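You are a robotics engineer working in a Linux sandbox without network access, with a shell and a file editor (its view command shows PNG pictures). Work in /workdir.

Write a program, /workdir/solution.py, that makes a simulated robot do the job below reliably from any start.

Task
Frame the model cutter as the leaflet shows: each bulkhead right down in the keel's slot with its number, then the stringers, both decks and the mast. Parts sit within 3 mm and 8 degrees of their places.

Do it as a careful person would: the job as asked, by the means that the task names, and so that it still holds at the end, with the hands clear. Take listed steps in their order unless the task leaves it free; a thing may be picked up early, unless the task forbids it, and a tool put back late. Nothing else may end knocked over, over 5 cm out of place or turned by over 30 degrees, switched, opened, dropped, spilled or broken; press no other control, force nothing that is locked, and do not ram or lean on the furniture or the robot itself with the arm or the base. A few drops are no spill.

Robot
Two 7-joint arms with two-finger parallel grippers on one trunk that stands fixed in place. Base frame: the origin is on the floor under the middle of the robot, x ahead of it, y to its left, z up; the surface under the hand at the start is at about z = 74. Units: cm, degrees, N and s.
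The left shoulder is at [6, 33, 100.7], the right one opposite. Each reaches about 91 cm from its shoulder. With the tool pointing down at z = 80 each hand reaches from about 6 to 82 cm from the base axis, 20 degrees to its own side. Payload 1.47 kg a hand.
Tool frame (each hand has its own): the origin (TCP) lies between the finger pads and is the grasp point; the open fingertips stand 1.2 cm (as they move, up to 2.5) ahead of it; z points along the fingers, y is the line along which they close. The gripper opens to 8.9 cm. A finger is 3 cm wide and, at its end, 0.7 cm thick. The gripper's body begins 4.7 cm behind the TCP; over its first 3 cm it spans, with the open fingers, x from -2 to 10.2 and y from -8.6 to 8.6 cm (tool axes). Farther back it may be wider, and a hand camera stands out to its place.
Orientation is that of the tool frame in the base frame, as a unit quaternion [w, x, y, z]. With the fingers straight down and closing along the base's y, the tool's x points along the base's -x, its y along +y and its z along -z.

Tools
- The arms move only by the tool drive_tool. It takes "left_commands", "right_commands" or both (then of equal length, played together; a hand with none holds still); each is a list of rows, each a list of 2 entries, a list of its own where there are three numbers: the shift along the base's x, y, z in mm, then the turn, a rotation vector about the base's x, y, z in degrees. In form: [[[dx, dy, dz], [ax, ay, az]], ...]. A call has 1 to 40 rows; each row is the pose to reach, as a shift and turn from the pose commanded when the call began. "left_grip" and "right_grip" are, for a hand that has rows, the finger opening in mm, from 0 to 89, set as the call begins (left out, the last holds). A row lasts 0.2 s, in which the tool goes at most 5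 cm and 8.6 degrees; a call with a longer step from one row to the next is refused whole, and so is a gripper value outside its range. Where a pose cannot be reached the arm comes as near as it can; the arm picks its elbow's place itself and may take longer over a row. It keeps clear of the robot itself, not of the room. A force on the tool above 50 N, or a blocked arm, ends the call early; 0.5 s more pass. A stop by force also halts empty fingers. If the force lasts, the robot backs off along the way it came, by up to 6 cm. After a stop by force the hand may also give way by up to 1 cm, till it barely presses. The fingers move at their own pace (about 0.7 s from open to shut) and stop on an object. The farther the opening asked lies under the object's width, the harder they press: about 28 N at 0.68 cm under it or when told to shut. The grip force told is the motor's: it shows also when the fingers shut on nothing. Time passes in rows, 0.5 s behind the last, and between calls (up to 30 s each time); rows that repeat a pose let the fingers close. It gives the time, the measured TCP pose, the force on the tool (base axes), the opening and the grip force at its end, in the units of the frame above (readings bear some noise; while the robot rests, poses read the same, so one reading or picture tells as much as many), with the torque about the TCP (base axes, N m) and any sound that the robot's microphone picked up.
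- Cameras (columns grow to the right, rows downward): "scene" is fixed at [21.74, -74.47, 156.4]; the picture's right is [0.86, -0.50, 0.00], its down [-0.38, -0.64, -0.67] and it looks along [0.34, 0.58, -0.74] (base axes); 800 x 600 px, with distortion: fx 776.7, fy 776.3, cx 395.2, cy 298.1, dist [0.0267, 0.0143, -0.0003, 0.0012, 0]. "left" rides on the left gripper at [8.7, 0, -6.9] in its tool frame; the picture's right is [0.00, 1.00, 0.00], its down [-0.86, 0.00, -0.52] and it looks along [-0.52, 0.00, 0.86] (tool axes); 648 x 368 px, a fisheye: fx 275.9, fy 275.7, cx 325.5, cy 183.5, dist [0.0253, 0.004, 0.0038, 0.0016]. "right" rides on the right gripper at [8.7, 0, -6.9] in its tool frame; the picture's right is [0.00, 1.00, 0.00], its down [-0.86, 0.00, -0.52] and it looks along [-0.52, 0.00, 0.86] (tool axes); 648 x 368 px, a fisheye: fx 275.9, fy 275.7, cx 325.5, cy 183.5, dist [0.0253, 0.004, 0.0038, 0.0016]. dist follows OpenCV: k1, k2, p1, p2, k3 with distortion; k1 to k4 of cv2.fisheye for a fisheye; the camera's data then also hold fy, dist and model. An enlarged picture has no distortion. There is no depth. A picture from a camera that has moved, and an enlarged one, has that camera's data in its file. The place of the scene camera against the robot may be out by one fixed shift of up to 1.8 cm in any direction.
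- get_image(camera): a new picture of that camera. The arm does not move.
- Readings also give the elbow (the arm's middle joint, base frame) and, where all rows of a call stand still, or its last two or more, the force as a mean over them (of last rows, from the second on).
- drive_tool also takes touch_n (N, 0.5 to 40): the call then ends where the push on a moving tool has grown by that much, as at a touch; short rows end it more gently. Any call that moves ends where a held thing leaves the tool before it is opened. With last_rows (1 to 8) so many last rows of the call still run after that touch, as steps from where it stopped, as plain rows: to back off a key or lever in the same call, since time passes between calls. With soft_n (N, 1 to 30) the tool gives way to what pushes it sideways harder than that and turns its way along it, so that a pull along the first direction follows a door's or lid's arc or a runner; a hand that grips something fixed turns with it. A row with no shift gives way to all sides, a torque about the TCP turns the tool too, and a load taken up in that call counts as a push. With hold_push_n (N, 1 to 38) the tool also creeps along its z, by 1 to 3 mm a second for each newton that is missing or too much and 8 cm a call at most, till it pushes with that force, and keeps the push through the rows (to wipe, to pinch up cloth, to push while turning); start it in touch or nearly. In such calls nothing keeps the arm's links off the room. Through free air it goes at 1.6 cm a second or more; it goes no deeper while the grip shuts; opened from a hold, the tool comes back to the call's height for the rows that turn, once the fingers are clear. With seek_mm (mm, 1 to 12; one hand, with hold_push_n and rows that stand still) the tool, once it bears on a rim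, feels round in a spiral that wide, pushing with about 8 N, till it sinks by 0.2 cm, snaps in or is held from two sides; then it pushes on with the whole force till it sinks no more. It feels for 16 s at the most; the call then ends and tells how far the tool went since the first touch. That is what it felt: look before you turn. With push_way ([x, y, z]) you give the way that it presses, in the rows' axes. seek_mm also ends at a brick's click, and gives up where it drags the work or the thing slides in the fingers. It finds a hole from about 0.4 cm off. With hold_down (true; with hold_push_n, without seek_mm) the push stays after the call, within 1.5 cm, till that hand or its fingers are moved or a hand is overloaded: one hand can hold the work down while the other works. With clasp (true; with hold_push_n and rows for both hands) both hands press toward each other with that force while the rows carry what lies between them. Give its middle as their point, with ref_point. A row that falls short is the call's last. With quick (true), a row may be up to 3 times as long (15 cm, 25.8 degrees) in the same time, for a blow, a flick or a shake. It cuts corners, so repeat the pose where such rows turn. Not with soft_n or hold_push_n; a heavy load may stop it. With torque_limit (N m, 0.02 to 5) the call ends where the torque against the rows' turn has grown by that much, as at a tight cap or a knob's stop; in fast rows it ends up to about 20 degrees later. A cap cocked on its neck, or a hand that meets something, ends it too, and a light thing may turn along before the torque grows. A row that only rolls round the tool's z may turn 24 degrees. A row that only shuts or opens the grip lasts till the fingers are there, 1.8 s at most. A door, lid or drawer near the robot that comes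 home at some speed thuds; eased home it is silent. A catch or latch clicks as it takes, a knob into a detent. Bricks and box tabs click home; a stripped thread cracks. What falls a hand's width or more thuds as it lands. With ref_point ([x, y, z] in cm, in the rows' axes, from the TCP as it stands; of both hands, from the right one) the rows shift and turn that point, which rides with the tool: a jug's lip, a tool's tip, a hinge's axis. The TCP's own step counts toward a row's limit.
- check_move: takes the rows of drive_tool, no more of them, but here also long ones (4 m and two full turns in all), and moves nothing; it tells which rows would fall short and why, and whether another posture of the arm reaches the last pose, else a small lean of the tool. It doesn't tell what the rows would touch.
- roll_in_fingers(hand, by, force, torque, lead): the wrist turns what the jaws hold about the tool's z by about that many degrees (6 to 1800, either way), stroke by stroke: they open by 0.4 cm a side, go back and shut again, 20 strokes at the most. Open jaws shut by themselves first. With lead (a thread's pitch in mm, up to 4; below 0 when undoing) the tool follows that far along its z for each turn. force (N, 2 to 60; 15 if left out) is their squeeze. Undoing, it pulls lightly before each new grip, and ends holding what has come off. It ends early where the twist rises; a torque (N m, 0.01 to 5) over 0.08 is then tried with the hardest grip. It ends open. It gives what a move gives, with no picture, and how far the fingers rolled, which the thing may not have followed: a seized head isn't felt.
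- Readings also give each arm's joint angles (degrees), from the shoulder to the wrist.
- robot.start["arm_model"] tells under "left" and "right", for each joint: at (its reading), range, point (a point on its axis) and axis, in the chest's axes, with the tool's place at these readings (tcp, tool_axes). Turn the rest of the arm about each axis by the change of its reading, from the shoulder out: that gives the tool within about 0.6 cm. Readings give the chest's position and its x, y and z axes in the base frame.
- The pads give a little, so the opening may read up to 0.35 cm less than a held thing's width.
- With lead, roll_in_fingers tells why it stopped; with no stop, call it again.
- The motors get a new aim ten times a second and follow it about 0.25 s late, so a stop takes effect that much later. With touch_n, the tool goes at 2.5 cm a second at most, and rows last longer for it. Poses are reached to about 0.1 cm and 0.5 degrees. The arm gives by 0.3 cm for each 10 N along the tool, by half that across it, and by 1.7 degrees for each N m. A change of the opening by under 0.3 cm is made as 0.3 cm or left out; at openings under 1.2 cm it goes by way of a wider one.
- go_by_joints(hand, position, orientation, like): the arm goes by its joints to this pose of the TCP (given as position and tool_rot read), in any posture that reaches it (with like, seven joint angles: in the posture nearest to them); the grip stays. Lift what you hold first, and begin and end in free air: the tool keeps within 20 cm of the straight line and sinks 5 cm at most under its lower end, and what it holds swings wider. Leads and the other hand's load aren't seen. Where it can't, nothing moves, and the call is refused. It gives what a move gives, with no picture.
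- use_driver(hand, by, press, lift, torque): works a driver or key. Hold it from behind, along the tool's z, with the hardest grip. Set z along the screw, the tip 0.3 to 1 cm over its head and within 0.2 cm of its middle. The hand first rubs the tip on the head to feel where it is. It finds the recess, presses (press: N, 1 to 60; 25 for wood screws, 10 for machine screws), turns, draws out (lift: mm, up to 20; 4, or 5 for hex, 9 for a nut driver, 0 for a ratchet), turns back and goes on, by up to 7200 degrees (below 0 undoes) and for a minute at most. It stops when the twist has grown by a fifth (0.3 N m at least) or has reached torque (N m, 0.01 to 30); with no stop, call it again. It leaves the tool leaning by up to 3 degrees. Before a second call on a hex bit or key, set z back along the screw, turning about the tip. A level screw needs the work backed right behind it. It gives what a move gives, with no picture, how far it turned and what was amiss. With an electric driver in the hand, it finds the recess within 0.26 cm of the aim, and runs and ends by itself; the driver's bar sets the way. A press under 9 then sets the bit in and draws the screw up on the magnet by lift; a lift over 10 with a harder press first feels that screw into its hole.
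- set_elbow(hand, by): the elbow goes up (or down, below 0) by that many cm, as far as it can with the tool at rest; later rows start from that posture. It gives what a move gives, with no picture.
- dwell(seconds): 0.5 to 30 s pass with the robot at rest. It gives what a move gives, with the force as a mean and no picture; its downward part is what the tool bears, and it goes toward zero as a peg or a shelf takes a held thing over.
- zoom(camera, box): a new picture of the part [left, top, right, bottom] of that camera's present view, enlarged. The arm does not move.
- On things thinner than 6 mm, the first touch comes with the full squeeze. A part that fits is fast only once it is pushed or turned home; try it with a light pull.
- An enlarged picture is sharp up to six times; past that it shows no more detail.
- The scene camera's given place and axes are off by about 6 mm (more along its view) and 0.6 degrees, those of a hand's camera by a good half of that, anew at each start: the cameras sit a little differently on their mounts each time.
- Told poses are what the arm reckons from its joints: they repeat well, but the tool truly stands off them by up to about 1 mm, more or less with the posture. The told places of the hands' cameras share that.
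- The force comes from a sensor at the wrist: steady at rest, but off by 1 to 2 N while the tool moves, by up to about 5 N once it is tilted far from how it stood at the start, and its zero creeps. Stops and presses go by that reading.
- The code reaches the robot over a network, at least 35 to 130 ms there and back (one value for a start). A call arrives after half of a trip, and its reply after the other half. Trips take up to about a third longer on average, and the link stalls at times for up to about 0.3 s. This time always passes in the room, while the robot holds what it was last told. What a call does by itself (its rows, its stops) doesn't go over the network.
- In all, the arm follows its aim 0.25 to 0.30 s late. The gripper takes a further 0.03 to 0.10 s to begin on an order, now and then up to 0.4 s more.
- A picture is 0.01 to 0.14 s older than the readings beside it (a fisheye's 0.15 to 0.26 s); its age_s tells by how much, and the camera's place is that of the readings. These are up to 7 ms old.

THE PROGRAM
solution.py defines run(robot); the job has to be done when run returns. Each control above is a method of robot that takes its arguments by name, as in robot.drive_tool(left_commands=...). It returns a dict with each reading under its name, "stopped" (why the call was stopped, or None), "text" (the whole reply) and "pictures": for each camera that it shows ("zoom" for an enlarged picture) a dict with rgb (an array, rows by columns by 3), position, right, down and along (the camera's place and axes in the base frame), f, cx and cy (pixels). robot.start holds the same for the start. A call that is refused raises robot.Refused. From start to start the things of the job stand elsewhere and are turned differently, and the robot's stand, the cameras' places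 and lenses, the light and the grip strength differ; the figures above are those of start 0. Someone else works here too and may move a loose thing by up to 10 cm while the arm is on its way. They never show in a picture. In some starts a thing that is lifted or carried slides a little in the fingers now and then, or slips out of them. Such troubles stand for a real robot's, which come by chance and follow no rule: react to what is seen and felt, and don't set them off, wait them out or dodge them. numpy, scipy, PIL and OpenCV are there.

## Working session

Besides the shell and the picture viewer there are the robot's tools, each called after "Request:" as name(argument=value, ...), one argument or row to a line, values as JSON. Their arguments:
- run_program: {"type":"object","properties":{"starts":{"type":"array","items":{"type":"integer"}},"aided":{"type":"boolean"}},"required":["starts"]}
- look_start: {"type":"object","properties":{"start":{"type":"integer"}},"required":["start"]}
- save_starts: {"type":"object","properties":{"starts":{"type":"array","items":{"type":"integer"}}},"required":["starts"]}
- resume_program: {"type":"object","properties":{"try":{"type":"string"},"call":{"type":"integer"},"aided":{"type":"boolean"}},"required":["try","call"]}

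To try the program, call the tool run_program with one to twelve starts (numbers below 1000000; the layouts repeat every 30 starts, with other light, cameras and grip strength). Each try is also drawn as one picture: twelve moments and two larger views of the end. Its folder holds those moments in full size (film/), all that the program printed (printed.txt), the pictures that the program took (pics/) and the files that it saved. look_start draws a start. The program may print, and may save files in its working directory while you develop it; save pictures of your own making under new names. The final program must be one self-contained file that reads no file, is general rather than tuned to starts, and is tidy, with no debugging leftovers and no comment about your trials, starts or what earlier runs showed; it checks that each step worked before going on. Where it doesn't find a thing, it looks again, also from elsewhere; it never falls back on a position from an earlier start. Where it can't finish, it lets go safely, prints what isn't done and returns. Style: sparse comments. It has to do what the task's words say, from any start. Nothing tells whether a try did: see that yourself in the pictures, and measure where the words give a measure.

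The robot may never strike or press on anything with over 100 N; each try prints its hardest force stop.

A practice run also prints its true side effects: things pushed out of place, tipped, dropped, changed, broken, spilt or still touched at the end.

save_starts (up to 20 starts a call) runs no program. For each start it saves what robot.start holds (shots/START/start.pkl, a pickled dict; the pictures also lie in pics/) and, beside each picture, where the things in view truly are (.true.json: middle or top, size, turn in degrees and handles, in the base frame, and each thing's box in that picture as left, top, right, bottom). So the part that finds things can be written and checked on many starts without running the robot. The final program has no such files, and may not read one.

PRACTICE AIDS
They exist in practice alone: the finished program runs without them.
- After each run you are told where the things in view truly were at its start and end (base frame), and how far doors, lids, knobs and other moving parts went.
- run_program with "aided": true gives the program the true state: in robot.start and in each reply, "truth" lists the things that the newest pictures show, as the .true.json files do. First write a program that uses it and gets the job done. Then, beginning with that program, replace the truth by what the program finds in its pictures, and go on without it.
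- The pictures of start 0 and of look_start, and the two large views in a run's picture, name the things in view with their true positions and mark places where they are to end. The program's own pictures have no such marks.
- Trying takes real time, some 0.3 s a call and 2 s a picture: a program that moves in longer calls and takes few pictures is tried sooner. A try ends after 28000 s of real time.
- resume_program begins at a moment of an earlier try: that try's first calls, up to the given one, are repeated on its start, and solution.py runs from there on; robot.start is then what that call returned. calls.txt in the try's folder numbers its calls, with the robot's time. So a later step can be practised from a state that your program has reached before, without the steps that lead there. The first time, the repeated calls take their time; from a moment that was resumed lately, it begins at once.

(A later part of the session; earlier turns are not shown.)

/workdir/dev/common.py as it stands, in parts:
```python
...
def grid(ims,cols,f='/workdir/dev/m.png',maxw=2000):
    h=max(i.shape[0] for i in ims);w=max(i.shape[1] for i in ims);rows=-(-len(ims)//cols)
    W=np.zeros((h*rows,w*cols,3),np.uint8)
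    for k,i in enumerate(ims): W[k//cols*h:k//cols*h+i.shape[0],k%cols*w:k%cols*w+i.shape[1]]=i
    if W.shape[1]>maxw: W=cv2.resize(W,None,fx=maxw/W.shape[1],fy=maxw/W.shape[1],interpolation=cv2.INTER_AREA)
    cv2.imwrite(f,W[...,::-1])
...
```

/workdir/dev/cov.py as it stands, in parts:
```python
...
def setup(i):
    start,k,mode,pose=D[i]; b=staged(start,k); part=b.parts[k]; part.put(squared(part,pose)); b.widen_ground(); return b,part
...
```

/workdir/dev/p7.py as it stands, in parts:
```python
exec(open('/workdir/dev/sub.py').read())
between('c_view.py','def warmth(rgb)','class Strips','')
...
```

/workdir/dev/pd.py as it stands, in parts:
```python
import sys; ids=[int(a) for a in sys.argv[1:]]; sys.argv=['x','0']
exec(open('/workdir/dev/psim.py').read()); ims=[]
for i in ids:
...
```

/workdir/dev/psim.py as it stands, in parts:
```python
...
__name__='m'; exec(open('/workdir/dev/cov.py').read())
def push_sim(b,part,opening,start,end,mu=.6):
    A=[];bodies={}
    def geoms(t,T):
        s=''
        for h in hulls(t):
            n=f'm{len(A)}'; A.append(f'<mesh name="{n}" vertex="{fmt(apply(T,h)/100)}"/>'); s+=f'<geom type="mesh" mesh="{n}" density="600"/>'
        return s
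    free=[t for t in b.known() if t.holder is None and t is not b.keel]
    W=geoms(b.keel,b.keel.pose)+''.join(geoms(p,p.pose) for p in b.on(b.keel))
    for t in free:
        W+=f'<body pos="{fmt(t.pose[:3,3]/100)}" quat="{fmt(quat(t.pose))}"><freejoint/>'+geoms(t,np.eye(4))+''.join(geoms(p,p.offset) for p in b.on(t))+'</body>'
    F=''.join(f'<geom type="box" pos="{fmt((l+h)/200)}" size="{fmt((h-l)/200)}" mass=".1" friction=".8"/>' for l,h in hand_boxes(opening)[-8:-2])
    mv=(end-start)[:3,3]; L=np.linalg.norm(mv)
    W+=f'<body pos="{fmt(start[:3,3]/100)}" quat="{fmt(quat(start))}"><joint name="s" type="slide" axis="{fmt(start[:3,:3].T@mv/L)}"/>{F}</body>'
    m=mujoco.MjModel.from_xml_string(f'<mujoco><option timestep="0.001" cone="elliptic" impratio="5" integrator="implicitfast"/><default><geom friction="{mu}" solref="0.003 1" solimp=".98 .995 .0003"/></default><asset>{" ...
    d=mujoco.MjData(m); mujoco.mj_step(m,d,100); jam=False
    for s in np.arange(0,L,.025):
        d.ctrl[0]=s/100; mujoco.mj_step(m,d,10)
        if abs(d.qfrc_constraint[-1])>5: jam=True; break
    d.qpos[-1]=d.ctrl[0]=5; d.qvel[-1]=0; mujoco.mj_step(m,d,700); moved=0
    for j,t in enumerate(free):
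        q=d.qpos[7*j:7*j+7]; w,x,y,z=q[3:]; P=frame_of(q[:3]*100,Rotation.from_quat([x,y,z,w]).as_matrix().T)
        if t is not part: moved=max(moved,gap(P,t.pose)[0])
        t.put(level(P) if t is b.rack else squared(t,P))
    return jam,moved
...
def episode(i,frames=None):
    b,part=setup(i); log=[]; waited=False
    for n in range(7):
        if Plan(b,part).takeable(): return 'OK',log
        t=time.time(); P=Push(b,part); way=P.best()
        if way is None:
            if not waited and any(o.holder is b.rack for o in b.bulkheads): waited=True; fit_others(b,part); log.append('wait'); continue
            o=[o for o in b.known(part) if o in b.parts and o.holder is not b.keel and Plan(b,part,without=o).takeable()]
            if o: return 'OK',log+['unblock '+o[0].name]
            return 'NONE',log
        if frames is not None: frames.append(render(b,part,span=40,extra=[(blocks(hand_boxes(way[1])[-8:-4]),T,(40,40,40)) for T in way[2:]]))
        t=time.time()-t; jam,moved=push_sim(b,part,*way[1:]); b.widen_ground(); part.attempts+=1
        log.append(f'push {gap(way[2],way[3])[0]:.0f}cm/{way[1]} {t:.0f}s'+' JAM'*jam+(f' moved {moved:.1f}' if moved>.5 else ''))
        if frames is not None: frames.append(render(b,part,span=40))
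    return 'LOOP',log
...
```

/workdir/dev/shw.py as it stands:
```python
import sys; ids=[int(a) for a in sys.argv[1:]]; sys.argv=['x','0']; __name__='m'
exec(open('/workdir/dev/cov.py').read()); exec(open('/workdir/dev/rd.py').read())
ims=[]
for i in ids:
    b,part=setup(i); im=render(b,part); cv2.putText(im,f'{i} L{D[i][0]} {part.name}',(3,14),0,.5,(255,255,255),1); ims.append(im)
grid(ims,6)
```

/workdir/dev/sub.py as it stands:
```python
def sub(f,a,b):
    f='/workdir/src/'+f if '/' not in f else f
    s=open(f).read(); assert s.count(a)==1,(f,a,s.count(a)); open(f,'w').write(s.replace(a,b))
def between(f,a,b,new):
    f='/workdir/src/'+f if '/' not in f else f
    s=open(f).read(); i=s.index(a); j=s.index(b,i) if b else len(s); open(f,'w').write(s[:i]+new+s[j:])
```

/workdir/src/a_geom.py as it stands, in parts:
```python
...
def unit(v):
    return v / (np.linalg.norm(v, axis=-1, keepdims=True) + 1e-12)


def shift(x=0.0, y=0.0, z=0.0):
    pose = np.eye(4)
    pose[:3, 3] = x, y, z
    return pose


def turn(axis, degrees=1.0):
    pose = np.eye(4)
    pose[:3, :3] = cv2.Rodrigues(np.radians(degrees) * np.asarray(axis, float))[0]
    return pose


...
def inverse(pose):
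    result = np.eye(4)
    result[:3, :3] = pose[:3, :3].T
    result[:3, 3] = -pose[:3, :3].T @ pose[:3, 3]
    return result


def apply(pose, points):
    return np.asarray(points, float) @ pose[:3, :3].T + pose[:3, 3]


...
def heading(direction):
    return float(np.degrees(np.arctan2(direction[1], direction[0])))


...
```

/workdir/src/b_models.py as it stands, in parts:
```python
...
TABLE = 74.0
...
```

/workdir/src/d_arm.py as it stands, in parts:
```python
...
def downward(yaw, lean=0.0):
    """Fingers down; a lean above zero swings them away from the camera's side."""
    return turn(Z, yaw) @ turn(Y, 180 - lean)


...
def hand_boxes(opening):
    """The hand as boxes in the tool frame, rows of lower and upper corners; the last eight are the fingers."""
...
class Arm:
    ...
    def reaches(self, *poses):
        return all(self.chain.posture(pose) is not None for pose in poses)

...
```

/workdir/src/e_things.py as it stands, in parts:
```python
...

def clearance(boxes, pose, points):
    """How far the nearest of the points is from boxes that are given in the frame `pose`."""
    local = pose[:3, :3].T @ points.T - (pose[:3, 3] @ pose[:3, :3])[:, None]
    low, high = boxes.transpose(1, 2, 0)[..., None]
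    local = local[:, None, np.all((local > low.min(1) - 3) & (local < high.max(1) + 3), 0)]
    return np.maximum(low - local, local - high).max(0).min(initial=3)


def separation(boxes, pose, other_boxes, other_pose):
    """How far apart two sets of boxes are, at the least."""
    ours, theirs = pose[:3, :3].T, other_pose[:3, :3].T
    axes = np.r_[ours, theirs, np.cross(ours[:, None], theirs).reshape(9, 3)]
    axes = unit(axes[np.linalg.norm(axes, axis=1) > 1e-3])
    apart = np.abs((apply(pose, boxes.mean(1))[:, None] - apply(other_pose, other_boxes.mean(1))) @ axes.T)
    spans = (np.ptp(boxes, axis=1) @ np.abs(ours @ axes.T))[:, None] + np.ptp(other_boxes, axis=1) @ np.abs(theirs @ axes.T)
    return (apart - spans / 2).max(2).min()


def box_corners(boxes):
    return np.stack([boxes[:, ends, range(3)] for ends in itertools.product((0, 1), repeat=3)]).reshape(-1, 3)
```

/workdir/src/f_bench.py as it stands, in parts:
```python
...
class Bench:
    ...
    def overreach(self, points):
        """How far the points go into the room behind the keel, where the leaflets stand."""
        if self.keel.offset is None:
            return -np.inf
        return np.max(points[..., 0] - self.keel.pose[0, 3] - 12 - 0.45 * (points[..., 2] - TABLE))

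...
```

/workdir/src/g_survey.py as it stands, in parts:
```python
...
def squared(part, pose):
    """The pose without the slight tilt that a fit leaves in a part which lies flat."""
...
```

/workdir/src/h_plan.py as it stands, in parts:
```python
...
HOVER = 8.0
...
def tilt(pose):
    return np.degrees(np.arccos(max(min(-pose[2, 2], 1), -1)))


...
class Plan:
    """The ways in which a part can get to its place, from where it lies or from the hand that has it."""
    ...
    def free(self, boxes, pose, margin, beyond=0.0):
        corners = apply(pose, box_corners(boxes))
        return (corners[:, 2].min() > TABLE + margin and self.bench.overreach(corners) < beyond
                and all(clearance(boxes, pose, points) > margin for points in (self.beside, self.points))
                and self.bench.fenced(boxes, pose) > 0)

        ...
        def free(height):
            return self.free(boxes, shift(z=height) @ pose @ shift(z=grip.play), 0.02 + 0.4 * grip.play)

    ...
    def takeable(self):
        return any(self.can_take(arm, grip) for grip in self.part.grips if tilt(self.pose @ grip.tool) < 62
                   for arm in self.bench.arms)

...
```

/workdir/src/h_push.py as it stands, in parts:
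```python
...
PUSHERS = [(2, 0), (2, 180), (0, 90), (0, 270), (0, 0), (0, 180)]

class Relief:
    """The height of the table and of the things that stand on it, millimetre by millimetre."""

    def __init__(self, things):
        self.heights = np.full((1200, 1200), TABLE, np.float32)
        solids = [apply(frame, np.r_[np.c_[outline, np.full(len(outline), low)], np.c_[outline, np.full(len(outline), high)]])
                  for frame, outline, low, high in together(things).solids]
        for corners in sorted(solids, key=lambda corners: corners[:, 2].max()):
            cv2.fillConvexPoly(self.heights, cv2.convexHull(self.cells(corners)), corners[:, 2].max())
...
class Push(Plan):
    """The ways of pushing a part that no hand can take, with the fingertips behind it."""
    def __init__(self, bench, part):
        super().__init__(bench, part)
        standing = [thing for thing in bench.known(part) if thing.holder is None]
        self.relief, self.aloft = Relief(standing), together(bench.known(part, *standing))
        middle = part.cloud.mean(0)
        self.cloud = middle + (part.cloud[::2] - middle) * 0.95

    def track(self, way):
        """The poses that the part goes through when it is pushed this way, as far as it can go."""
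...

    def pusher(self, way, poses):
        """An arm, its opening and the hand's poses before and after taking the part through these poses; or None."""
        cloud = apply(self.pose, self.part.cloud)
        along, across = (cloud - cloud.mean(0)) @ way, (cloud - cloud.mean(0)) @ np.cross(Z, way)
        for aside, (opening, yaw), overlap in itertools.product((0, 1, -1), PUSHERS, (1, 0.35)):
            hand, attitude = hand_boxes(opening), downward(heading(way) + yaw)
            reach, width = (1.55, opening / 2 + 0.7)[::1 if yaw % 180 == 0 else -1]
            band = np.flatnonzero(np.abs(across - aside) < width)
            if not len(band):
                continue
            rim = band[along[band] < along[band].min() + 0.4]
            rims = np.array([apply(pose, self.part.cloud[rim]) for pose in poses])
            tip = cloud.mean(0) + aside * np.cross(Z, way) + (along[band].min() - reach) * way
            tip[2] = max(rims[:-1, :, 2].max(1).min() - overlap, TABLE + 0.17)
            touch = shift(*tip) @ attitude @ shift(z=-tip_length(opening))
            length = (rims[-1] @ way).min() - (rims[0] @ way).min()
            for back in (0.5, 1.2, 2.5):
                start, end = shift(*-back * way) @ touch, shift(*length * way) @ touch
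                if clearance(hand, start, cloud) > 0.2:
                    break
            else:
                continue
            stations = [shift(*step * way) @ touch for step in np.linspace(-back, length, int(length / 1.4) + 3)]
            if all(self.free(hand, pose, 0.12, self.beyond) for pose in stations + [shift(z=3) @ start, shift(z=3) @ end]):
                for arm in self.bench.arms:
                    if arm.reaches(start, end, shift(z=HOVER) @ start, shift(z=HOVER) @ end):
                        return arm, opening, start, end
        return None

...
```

View /workdir/dev/m.png

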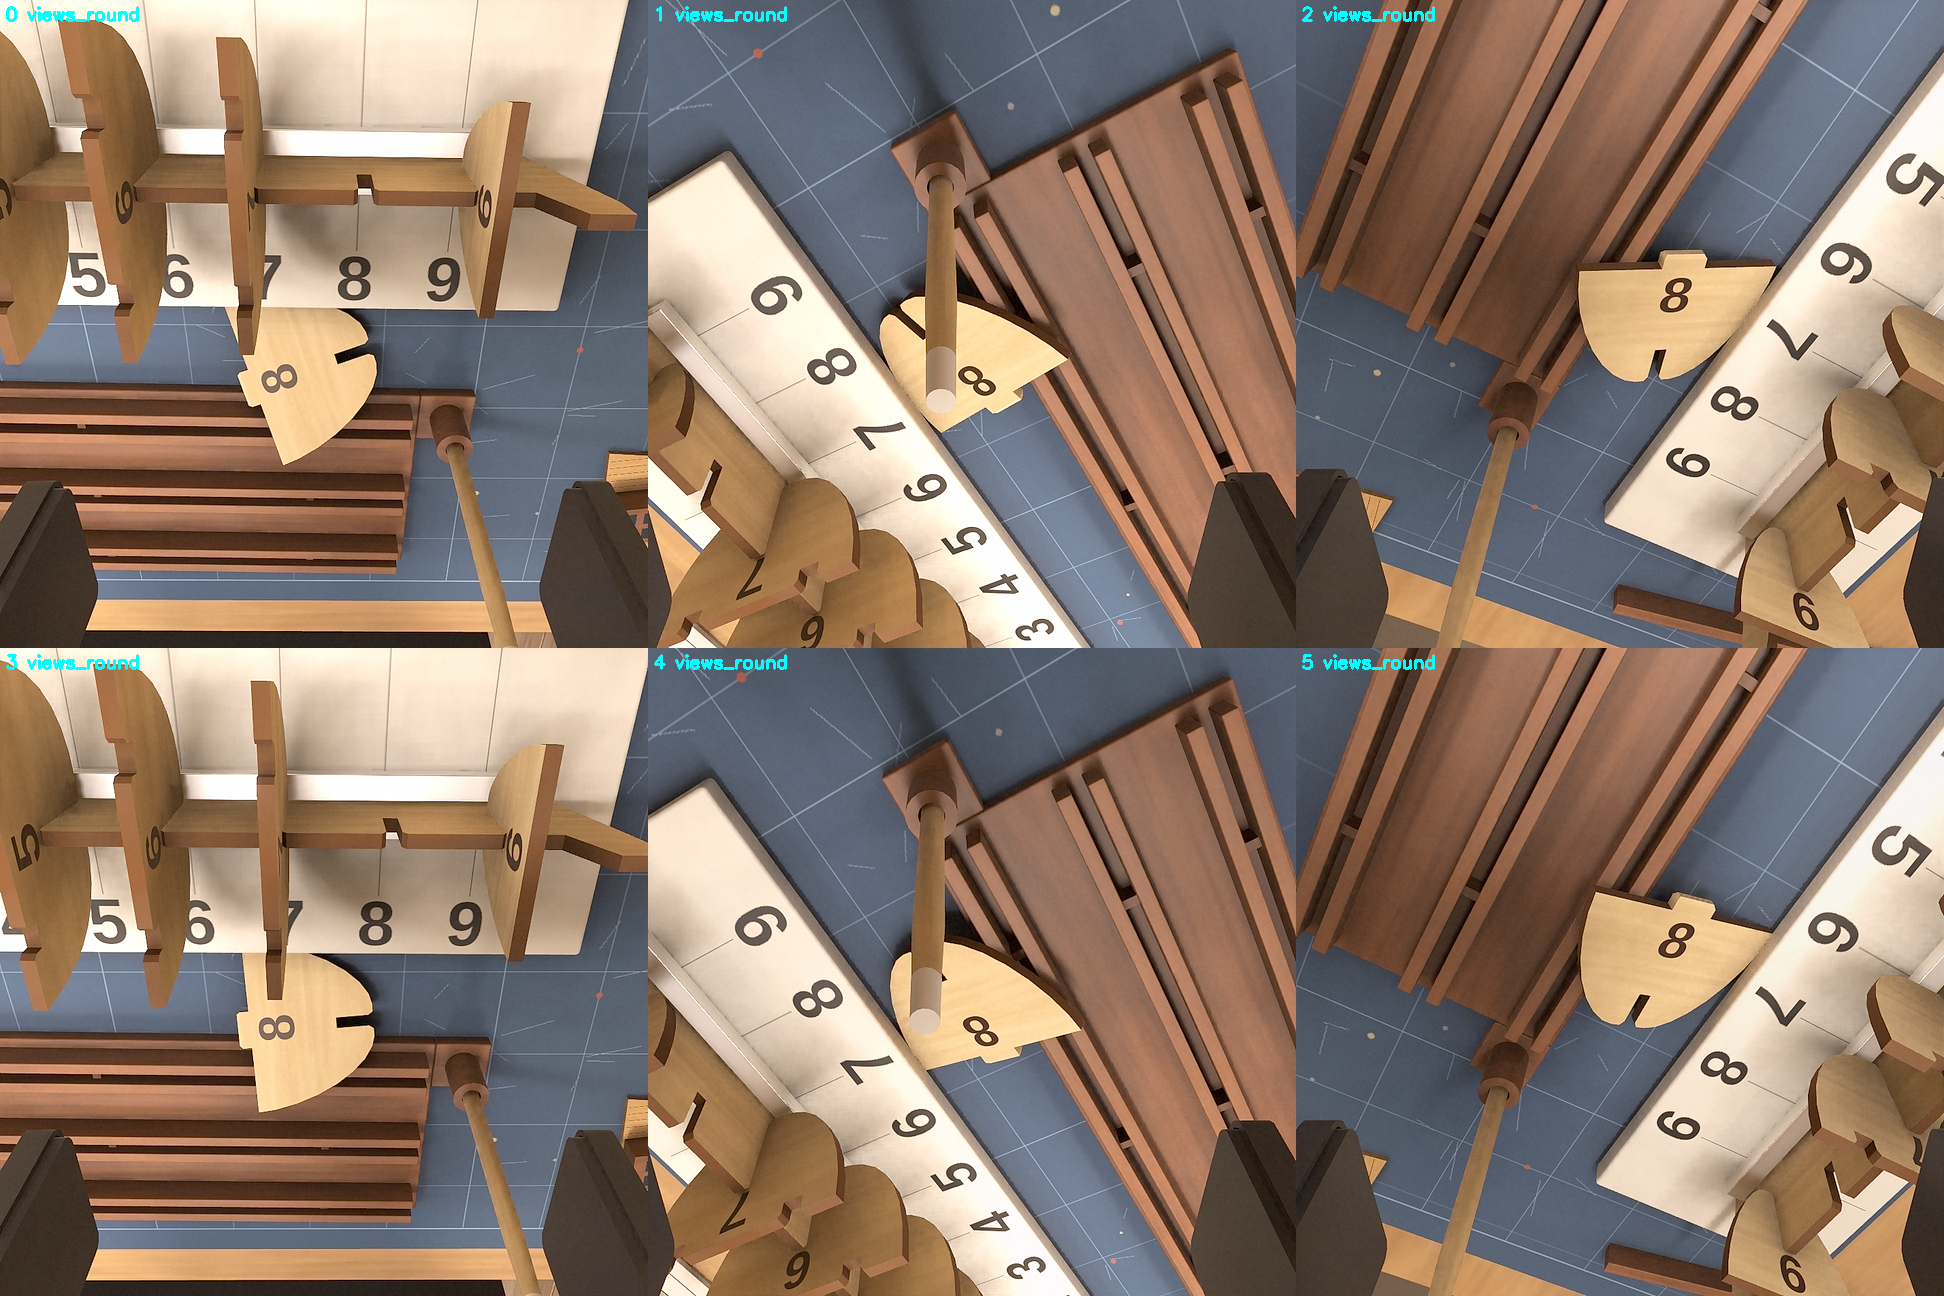

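```bash
cd /workdir; python - <<'E'
exec(open('dev/sub.py').read())
between('h_push.py','    def pusher(self',None,'''    def hands(self, way, level):
        """Openings and poses of the hand with its fingertips at this height behind the part, the steadiest first."""
        cloud = apply(self.pose, self.part.cloud)
        rear = cloud.mean(0) + ((cloud - cloud.mean(0)) @ way).min() * way
        offsets = (rear - self.tall) * (1, 1, 0)
        away = unit(offsets[np.linalg.norm(offsets, axis=1).argmin()])
        if self.bench.overreach(rear) > -2:
            away = -X
        for lean, aside, (opening, yaw) in itertools.product((0, 18, 36), (0, 1.2, -1.2), PUSHERS):
            boxes, attitude = hand_boxes(opening), turn(np.cross(Z, away), lean) @ downward(heading(way) + yaw)
            tips = apply(attitude, box_corners(boxes[-8:]))
            tip = np.r_[tips[tips[:, 2] < tips[:, 2].min() + 0.5, :2].mean(0), tips[:, 2].min()]
            pose = shift(*np.r_[rear[:2], level] - tip - 9 * way + aside * np.cross(Z, way)) @ attitude
            room = leeway(boxes, pose, way, cloud)
            if room.min() < 16:
                start = shift(*(room.min() - 0.6) * way) @ pose
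                if all(self.free(boxes, shift(z=up) @ start, 0.12, self.beyond) for up in (0, 2, 5)):
                    yield opening, start, room.argmin()

    def pushes(self, way):
        """For ever longer pushes this way: the part's poses, the arm, its opening and its first and last poses."""
        poses, done = self.track(way), 3
        cloud = apply(self.pose, self.part.cloud)
        along, across = (cloud - cloud.mean(0)) @ way, (cloud - cloud.mean(0)) @ np.cross(Z, way)
        rear = cloud[(along < along[np.abs(across) < 1].min() + 0.4) & (np.abs(across) < 1), 2].max()
        for level in sorted({max(rear - overlap, TABLE + 0.17) for overlap in (3, 1, 0.35)}):
            for opening, start, touched in self.hands(way, level) if done < len(poses) else ():
                boxes = hand_boxes(opening)
                room = leeway(boxes + ((-0.12,), (0.12,)), start, way, self.points).min()
                rim = self.part.cloud[np.linalg.norm(cloud - cloud[touched], axis=1) < 0.6]
                for count in range(done + 1, len(poses) + 1, 2):
                    length = 0.6 + (apply(poses[count - 1], rim) - apply(self.pose, rim)).mean(0) @ way
                    end = shift(*length * way) @ start
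                    if (length > room or apply(poses[count - 2], rim)[:, 2].max() < level + 0.1
                            or not self.free(boxes, shift(z=3) @ end, 0.12, self.beyond)):
                        break
                    arms = [arm for arm in self.bench.arms if arm.reaches(start, end, shift(z=HOVER) @ start)]
                    if not arms:
                        break
                    done = count + 1
                    yield poses[:count], (arms[0], opening, start, end)
                if done >= len(poses):
                    return

    def openness(self, pose):
        """How much room there is for a hand round the part."""
        centre = apply(pose, self.part.middle)
        return (min(np.linalg.norm((self.tall - centre)[:, :2], axis=1).min(), 3 - self.bench.overreach(centre), 10)
                + min(np.linalg.norm((self.points - centre)[:, :2], axis=1).min(), 6) / 2)

    def best(self):
        """The shortest push after which the part can be taken, else one that gives it more room; or None."""
        bearings = [heading(stand.pose[:3, 0]) + turned for stand in (self.bench.keel, self.bench.rack) for turned in (0, 180)]
        bearings += list(bearings[0] + np.r_[-5, 5, 175, 185, 18:163:24, 198:343:24])
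        pushes = [push for bearing in bearings for push in self.pushes(apply(turn(Z, bearing), X))]
        for poses, push in sorted(pushes, key=lambda push: len(push[0])):
            if all(Plan(self.bench, self.part, squared(self.part, pose)).takeable() for pose in poses[:-4:-2]):
                self.why = 'T'  # dev
                return push
        gains = [(self.openness(poses[-1]) - self.openness(self.pose) + 0.02 * len(poses), push) for poses, push in pushes]
        gain, push = max(gains + [(0.5, None)], key=first_item)
        self.why = f'G{gain:.1f}'  # dev
        return push
''')
sub('h_push.py','''        middle = part.cloud.mean(0)
''','''        self.tall = self.points[self.points[:, 2] > TABLE + 5]
        middle = part.cloud.mean(0)
''')
sub('h_push.py','''class Relief:''','''def leeway(boxes, pose, way, points):
    """How far boxes that are given in the frame `pose` can go this way before they meet each of the points."""
    local, ray = apply(inverse(pose), points), way @ pose[:3, :3] + 1e-9
    distances = np.full(len(points), np.inf)
    for low, high in boxes:
        ends = np.sort([(local - low) / ray, (local - high) / ray], axis=0)
        enter, leave = ends[0].max(1), ends[1].min(1)
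        distances = np.where((enter < leave) & (leave > 0), np.minimum(distances, enter), distances)
    return distances


class Relief:''')
sub('/workdir/dev/psim.py',"/{way[1]} {t:.0f}s'","/{way[1]}/{tilt(way[2]):.0f} {P.why} {t:.0f}s'")
sub('/workdir/dev/psim.py',"def push_sim","exec(open('/workdir/dev/rd.py').read())\ndef push_sim")
E
cat > dev/tt.py <<'E'
import sys; sys.argv=['x','0']
exec(open('/workdir/dev/psim.py').read())
import cProfile,pstats
b,part=setup(72)
pr=cProfile.Profile(); pr.enable()
P=Push(b,part); w=P.best(); print(P.why)
pr.disable(); pstats.Stats(pr).sort_stats('cumtime').print_stats(16)
E
timeout 500 python dev/tt.py | cut -c1-130
```

```text
T
         2587586 function calls (2581251 primitive calls) in 51.952 seconds

   Ordered by: cumulative time
   List reduced from 203 to 16 due to restriction <16>

   ncalls  tottime  percall  cumtime  percall filename:lineno(function)
        1    0.001    0.001   51.938   51.938 /workdir/src/h_push.py:127(best)
       62    0.107    0.002   39.206    0.632 /workdir/src/h_push.py:96(pushes)
     3088    3.560    0.001   27.553    0.009 /workdir/src/h_push.py:10(leeway)
9041/3012    0.014    0.000   22.351    0.007 {built-in method builtins.all}
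   172552   21.612    0.000   21.612    0.000 {method 'reduce' of 'numpy.ufunc' objects}
     6240    0.054    0.000   21.501    0.003 /workdir/src/h_plan.py:38(free)
    13691    0.031    0.000   20.701    0.002 /workdir/src/h_plan.py:41(<genexpr>)
     7686    7.849    0.001   20.669    0.003 /workdir/src/e_things.py:162(clearance)
      303    0.132    0.000   17.201    0.057 /workdir/src/h_push.py:77(hands)
    60860    0.049    0.000   17.020    0.000 {method 'max' of 'numpy.ndarray' objects}
    40144   14.001    0.000   14.001    0.000 {method 'sort' of 'numpy.ndarray' objects}
       58    0.000    0.000   12.730    0.219 /workdir/src/h_push.py:133(<genexpr>)
       32    0.000    0.000   12.672    0.396 /workdir/src/h_plan.py:87(takeable)
       32    0.002    0.000   12.672    0.396 {built-in method builtins.any}
```

```bash
cd /workdir; python - <<'E'
exec(open('dev/sub.py').read())
between('e_things.py','def clearance(','def separation','''def offsets(boxes, pose, points, reach):
    """Axis by axis: the offsets of the points within reach from the boxes' middles, and the boxes' half sizes."""
    local = np.float32(pose[:3, :3].T @ points.T - (pose[:3, 3] @ pose[:3, :3])[:, None])
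    low, high = np.float32(boxes).transpose(1, 2, 0)[..., None]
    local = local[:, np.all((local > low.min(1) - reach) & (local < high.max(1) + reach), 0)]
    return zip(local[:, None] - (low + high) / 2, (high - low) / 2)


def clearance(boxes, pose, points):
    """How far the nearest of the points is from boxes that are given in the frame `pose`."""
    gaps = (np.abs(offset) - half for offset, half in offsets(boxes, pose, points, 3))
    return functools.reduce(np.maximum, gaps).min(initial=3)


''')
between('h_push.py','def leeway(','class Relief:','''def leeway(boxes, pose, way, points):
    """How far boxes that are given in the frame `pose` can go this way before they meet each of the points."""
    enter, leave = -np.inf, np.inf
    for (offset, half), ray in zip(offsets(boxes, pose, points, np.inf), np.float32(way @ pose[:3, :3] + 1e-9)):
        enter, leave = np.maximum(enter, offset / ray - half / abs(ray)), np.minimum(leave, offset / ray + half / abs(ray))
    return np.where((enter < leave) & (leave > 0), enter, np.inf).min(0)


''')
sub('h_push.py','''        offsets = (rear - self.tall) * (1, 1, 0)
        away = unit(offsets[np.linalg.norm(offsets, axis=1).argmin()])''','''        rays = (rear - self.tall) * (1, 1, 0)
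        away = unit(rays[np.linalg.norm(rays, axis=1).argmin()])''')
E
timeout 500 python dev/tt.py | cut -c1-130 | head -20; grep -n "offsets" src/*.py | cut -c1-120
```

```text
T
         2162884 function calls (2156549 primitive calls) in 10.215 seconds

   Ordered by: cumulative time
   List reduced from 202 to 16 due to restriction <16>

   ncalls  tottime  percall  cumtime  percall filename:lineno(function)
        1    0.000    0.000   10.209   10.209 /workdir/src/h_push.py:124(best)
       62    0.093    0.001    7.550    0.122 /workdir/src/h_push.py:93(pushes)
9041/3012    0.009    0.000    5.548    0.002 {built-in method builtins.all}
     6240    0.034    0.000    4.824    0.001 /workdir/src/h_plan.py:38(free)
    10774    4.136    0.000    4.273    0.000 /workdir/src/e_things.py:162(offsets)
    13691    0.015    0.000    4.201    0.000 /workdir/src/h_plan.py:41(<genexpr>)
      303    0.105    0.000    4.199    0.014 /workdir/src/h_push.py:74(hands)
     7686    0.021    0.000    4.186    0.001 /workdir/src/e_things.py:170(clearance)
     3088    1.619    0.001    2.830    0.001 /workdir/src/h_push.py:10(leeway)
       58    0.000    0.000    2.657    0.046 /workdir/src/h_push.py:130(<genexpr>)
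       32    0.000    0.000    2.606    0.081 /workdir/src/h_plan.py:87(takeable)
       32    0.001    0.000    2.605    0.081 {built-in method builtins.any}
     5727    0.038    0.000    2.604    0.000 /workdir/src/h_plan.py:88(<genexpr>)
src/c_view.py:319:    offsets = np.stack(np.broadcast_arrays(steps[:, None], steps[None], 0), -1)
src/c_view.py:320:    angles = np.linalg.norm(offsets, axis=-1, keepdims=True)
src/c_view.py:321:    rays = (np.sin(angles) * unit(offsets) + np.cos(angles) * Z) @ camera[:3, :3].T
src/c_view.py:393:            offsets = np.round((points[near] * spin).real).astype(int) + self.reach
src/c_view.py:394:            votes[k] = np.bincount(offsets, sizes[near] / (sizes[near] + 25), 2 * self.reach)
src/c_view.py:417:    slopes, offsets, lines = np.radians(slopes)[:, None, None], spread(9, 0.15)[:, None], []
src/c_view.py:422:            middles = point - (point - own.view.pose[:3, 3]) @ normal * normal + offsets * np.cross(no
src/e_things.py:162:def offsets(boxes, pose, points, reach):
src/e_things.py:163:    """Axis by axis: the offsets of the points within reach from the boxes' middles, and the boxes' 
src/e_things.py:172:    gaps = (np.abs(offset) - half for offset, half in offsets(boxes, pose, points, 3))
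src/h_push.py:13:    for (offset, half), ray in zip(offsets(boxes, pose, points, np.inf), np.float32(way @ pose[:3, :3] 
```

```bash
cd /workdir; sed -i 's/def offsets(boxes/def box_offsets(boxes/; s/ in offsets(boxes/ in box_offsets(boxes/; s/zip(offsets(boxes/zip(box_offsets(boxes/' src/e_things.py src/h_push.py
export OMP_NUM_THREADS=1 OPENBLAS_NUM_THREADS=1; (nohup python dev/psim.py 0 3 > dev/o0.txt 2>&1 &); (nohup python dev/psim.py 1 3 > dev/o1.txt 2>&1 &); sleep 560; cat dev/o0.txt dev/o1.txt | tr -d "'[],"
```

```text
11 LOOP push 15cm/0/0 G2.1 3s push 13cm/0/0 G1.6 1s push 21cm/0/18 G3.8 3s JAM push 21cm/0/18 G3.8 3s JAM push 21cm/0/18 G3.7 3s JAM push 20cm/0/18 G3.6 3s JAM push 20cm/0/18 G3.6 3s JAM (0 2 hover)
24 OK push 14cm/0/0 T 3s (0 6 lift)
35 OK push 3cm/0/18 T 7s (0 8 hover)
120 OK push 8cm/0/0 T 5s (2 2 lift)
135 OK push 5cm/0/0 T 4s (2 5 hover)
140 OK push 2cm/2/0 T 22s push 2cm/2/0 T 21s push 2cm/2/0 T 22s (2 7 lift)
233 OK push 13cm/0/0 T 4s (4 2 way)
243 NONE push 12cm/0/0 G1.1 2s push 17cm/0/18 G3.0 3s wait (4 4 hover)
258 OK push 7cm/0/0 T 4s (4 8 way)
265 NONE  (4 10 way)
362 OK push 11cm/0/18 T 12s JAM push 18cm/0/0 T 12s (6 6 way)
367 NONE wait (6 7 hover)
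459 OK push 4cm/2/18 T 5s (8 2 hover)
465 OK push 15cm/0/0 T 13s JAM push 4cm/0/0 T 9s (8 4 way)
476 OK push 2cm/2/18 T 8s (8 7 lift)
497 OK push 3cm/0/0 T 6s (8 12 way)
571 NONE wait push 2cm/0/36 G1.5 3s JAM (10 2 hover)
579 OK push 15cm/2/0 T 9s (10 4 hover)
591 NONE push 3cm/0/0 G0.7 6s wait push 2cm/0/0 G0.9 4s (10 7 hover)
674 LOOP wait push 3cm/0/36 T 6s push 3cm/0/36 T 6s push 3cm/2/36 T 5s push 3cm/2/36 T 5s push 3cm/2/36 T 5s push 3cm/2/36 T 5s (12 0 way)
695 OK push 2cm/0/18 T 4s (12 5 hover)
710 NONE  (12 9 way)
791 NONE push 2cm/0/0 G1.3 3s wait (14 1 hover)
799 NONE push 4cm/0/0 G0.9 5s wait (14 3 hover)
808 NONE push 7cm/0/36 T 14s JAM push 10cm/0/18 G4.5 5s wait (14 6 lift)
815 NONE wait (14 7 hover)
839 NONE  (14 13 hover)
922 OK push 9cm/0/0 T 10s (16 6 way)
931 OK push 3cm/0/18 T 3s (16 8 hover)
1009 NONE wait (18 0 way)
1019 OK push 4cm/0/0 T 6s (18 2 hover)
1027 NONE wait (18 4 hover)
1039 NONE wait (18 7 hover)
1129 OK push 6cm/0/0 T 3s push 23cm/0/0 G4.4 3s push 2cm/2/0 T 1s push 2cm/2/0 T 1s (20 2 way)
1138 OK push 2cm/0/0 T 11s push 2cm/2/0 T 9s (20 4 way)
1144 OK push 8cm/0/0 T 6s push 2cm/0/0 T 6s push 2cm/0/0 T 6s push 2cm/0/18 T 5s (20 6 lift)
1153 OK push 4cm/0/18 T 5s JAM push 4cm/0/18 T 5s JAM push 3cm/0/18 T 4s (20 8 way)
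1161 OK push 3cm/0/36 T 3s (20 10 way)
1235 OK push 6cm/0/0 T 4s (22 0 hover)
1246 NONE push 9cm/0/18 G2.4 4s push 5cm/0/0 G0.5 2s wait (22 3 way)
1256 OK push 6cm/0/18 T 17s (22 6 lift)
1262 NONE wait (22 7 way)
1267 OK unblock mast (22 8 hover)
1286 NONE  (22 13 way)
1345 LOOP push 3cm/0/36 G0.6 5s JAM push 5cm/0/18 G0.6 4s wait push 5cm/0/36 T 4s JAM push 6cm/2/36 T 4s JAM push 5cm/0/18 T 4s JAM push 5cm/0/18 T 6s JAM (24 0 way)
1365 OK push 3cm/0/18 T 3s (24 5 way)
1371 OK push 3cm/0/18 T 3s push 2cm/0/0 T 4s (24 6 hover)
1374 NONE push 2cm/0/0 G0.5 6s wait push 2cm/0/18 G1.0 2s (24 7 way)
66 OK push 28cm/0/18 G3.5 4s JAM push 28cm/0/0 G4.4 2s (1 2 way)
72 OK push 4cm/0/18 T 9s push 3cm/0/18 T 13s (1 4 lift)
85 NONE wait (1 7 way)
109 NONE  (1 13 way)
177 OK push 18cm/2/0 T 3s moved 1.1 (3 2 way)
184 LOOP push 3cm/2/36 G1.9 3s wait push 3cm/2/36 G0.9 1s JAM push 3cm/2/36 G0.9 1s JAM push 3cm/2/36 G0.9 1s JAM push 3cm/2/36 G0.9 1s JAM push 3cm/2/36 G0.9 1s JAM (3 4 lift)
197 NONE push 5cm/0/36 G3.8 7s JAM push 4cm/0/36 G3.3 7s JAM wait push 2cm/0/0 G0.6 6s (3 7 way)
203 NONE  (3 8 hover)
295 LOOP push 17cm/0/18 T 17s push 4cm/0/18 T 10s JAM push 4cm/0/18 T 10s JAM push 4cm/0/18 T 10s JAM push 4cm/0/18 T 12s JAM push 3cm/0/18 T 11s JAM push 4cm/0/18 T 12s JAM (5 3 hover)
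304 OK push 6cm/0/18 T 3s (5 6 lift)
335 NONE  (5 13 hover)
401 OK push 11cm/0/0 G4.7 2s wait push 18cm/0/18 T 7s push 2cm/0/0 T 10s (7 2 way)
416 LOOP push 10cm/0/36 T 15s JAM push 8cm/0/18 T 4s push 3cm/0/0 T 4s push 3cm/0/0 T 6s push 3cm/0/0 T 5s push 3cm/2/36 T 5s push 2cm/0/0 T 7s (7 6 lift)
421 NONE wait (7 7 way)
514 NONE push 2cm/0/36 G0.5 4s wait (9 2 way)
522 NONE wait (9 4 way)
534 OK push 4cm/2/0 T 6s push 4cm/0/18 T 5s (9 7 way)
545 OK unblock mast (9 10 way)
619 OK push 2cm/0/0 T 4s push 2cm/0/0 T 6s (11 0 hover)
633 LOOP push 16cm/0/18 G3.0 7s JAM push 14cm/0/36 G1.6 7s JAM push 15cm/0/18 G2.5 7s JAM push 17cm/0/18 G3.9 8s JAM push 17cm/0/18 G3.8 8s JAM push 17cm/0/18 G3.7 8s JAM push 17cm/0/18 G3.6 8s JAM (11 4 way)
658 OK push 13cm/0/18 G6.0 2s push 2cm/0/0 T 1s (11 10 way)
741 NONE wait (13 3 way)
755 NONE wait (13 6 hover)
759 NONE wait (13 7 hover)
863 OK push 2cm/0/18 T 5s push 4cm/0/18 T 6s JAM (15 5 hover)
871 NONE wait (15 7 hover)
960 OK push 7cm/0/36 T 6s (17 2 lift)
967 NONE push 4cm/0/18 G0.9 2s wait (17 3 hover)
971 OK push 3cm/0/18 T 5s (17 4 hover)
976 OK push 9cm/0/36 T 5s (17 6 lift)
980 OK push 2cm/0/0 T 29s push 3cm/0/0 T 21s JAM (17 7 lift)
1074 OK push 8cm/0/36 T 5s JAM moved 1.8 (19 2 way)
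1079 LOOP push 3cm/0/18 G0.7 4s push 12cm/0/0 G1.1 2s push 10cm/2/18 G0.9 3s push 10cm/0/18 G2.6 4s JAM push 9cm/0/18 G2.4 4s JAM push 9cm/0/18 G2.4 4s JAM push 10cm/0/18 G2.9 4s (19 3 hover)
1084 OK push 5cm/2/0 T 13s (19 5 lift)
1089 OK push 10cm/0/0 T 8s JAM push 4cm/0/0 T 7s (19 6 way)
1094 OK push 2cm/0/18 T 7s push 2cm/0/18 T 10s JAM (19 7 way)
```

```bash
cd /workdir; python dev/shw.py 265 367 710 815 839 1009 1027 1039 1262 1286 85 109 203 335 421 522 741 755 759 871 571 591 791 799 1246 1374 514 967 674 1345; cp dev/m.png dev/m_a.png; cat > dev/pe.py <<'E'
import sys; ids=[int(a) for a in sys.argv[1:]]; sys.argv=['x','0']
exec(open('/workdir/dev/psim.py').read()); ims=[]
for i in ids:
    F=[]; print(i,*episode(i,F)); F=(F[::2]+F[-1:])[:6]; F+=[F[0]*0]*(6-len(F)); cv2.putText(F[0],f'{i}',(3,14),0,.5,(255,255,255),1); ims+=F
grid(ims,6)
E
sed -i 's/for n in range(7):/for n in range(7 if frames is None else 5):/' dev/psim.py; timeout 400 python dev/pe.py 11 184 295 633 197 | tr -d "'[],"; echo done
```

```text
11 LOOP push 15cm/0/0 G2.1 3s push 13cm/0/0 G1.6 1s push 21cm/0/18 G3.8 3s JAM push 21cm/0/18 G3.8 3s JAM push 21cm/0/18 G3.7 3s JAM
184 LOOP push 3cm/2/36 G1.9 3s wait push 3cm/2/36 G0.9 1s JAM push 3cm/2/36 G0.9 1s JAM push 3cm/2/36 G0.9 1s JAM
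295 LOOP push 17cm/0/18 T 16s push 4cm/0/18 T 10s JAM push 4cm/0/18 T 12s JAM push 4cm/0/18 T 10s JAM push 4cm/0/18 T 12s JAM
633 LOOP push 16cm/0/18 G3.0 7s JAM push 14cm/0/36 G1.6 8s JAM push 15cm/0/18 G2.5 8s JAM push 17cm/0/18 G3.9 9s JAM push 17cm/0/18 G3.8 8s JAM
197 NONE push 5cm/0/36 G3.8 8s JAM push 4cm/0/36 G3.3 7s JAM wait push 2cm/0/0 G0.6 6s
done
```

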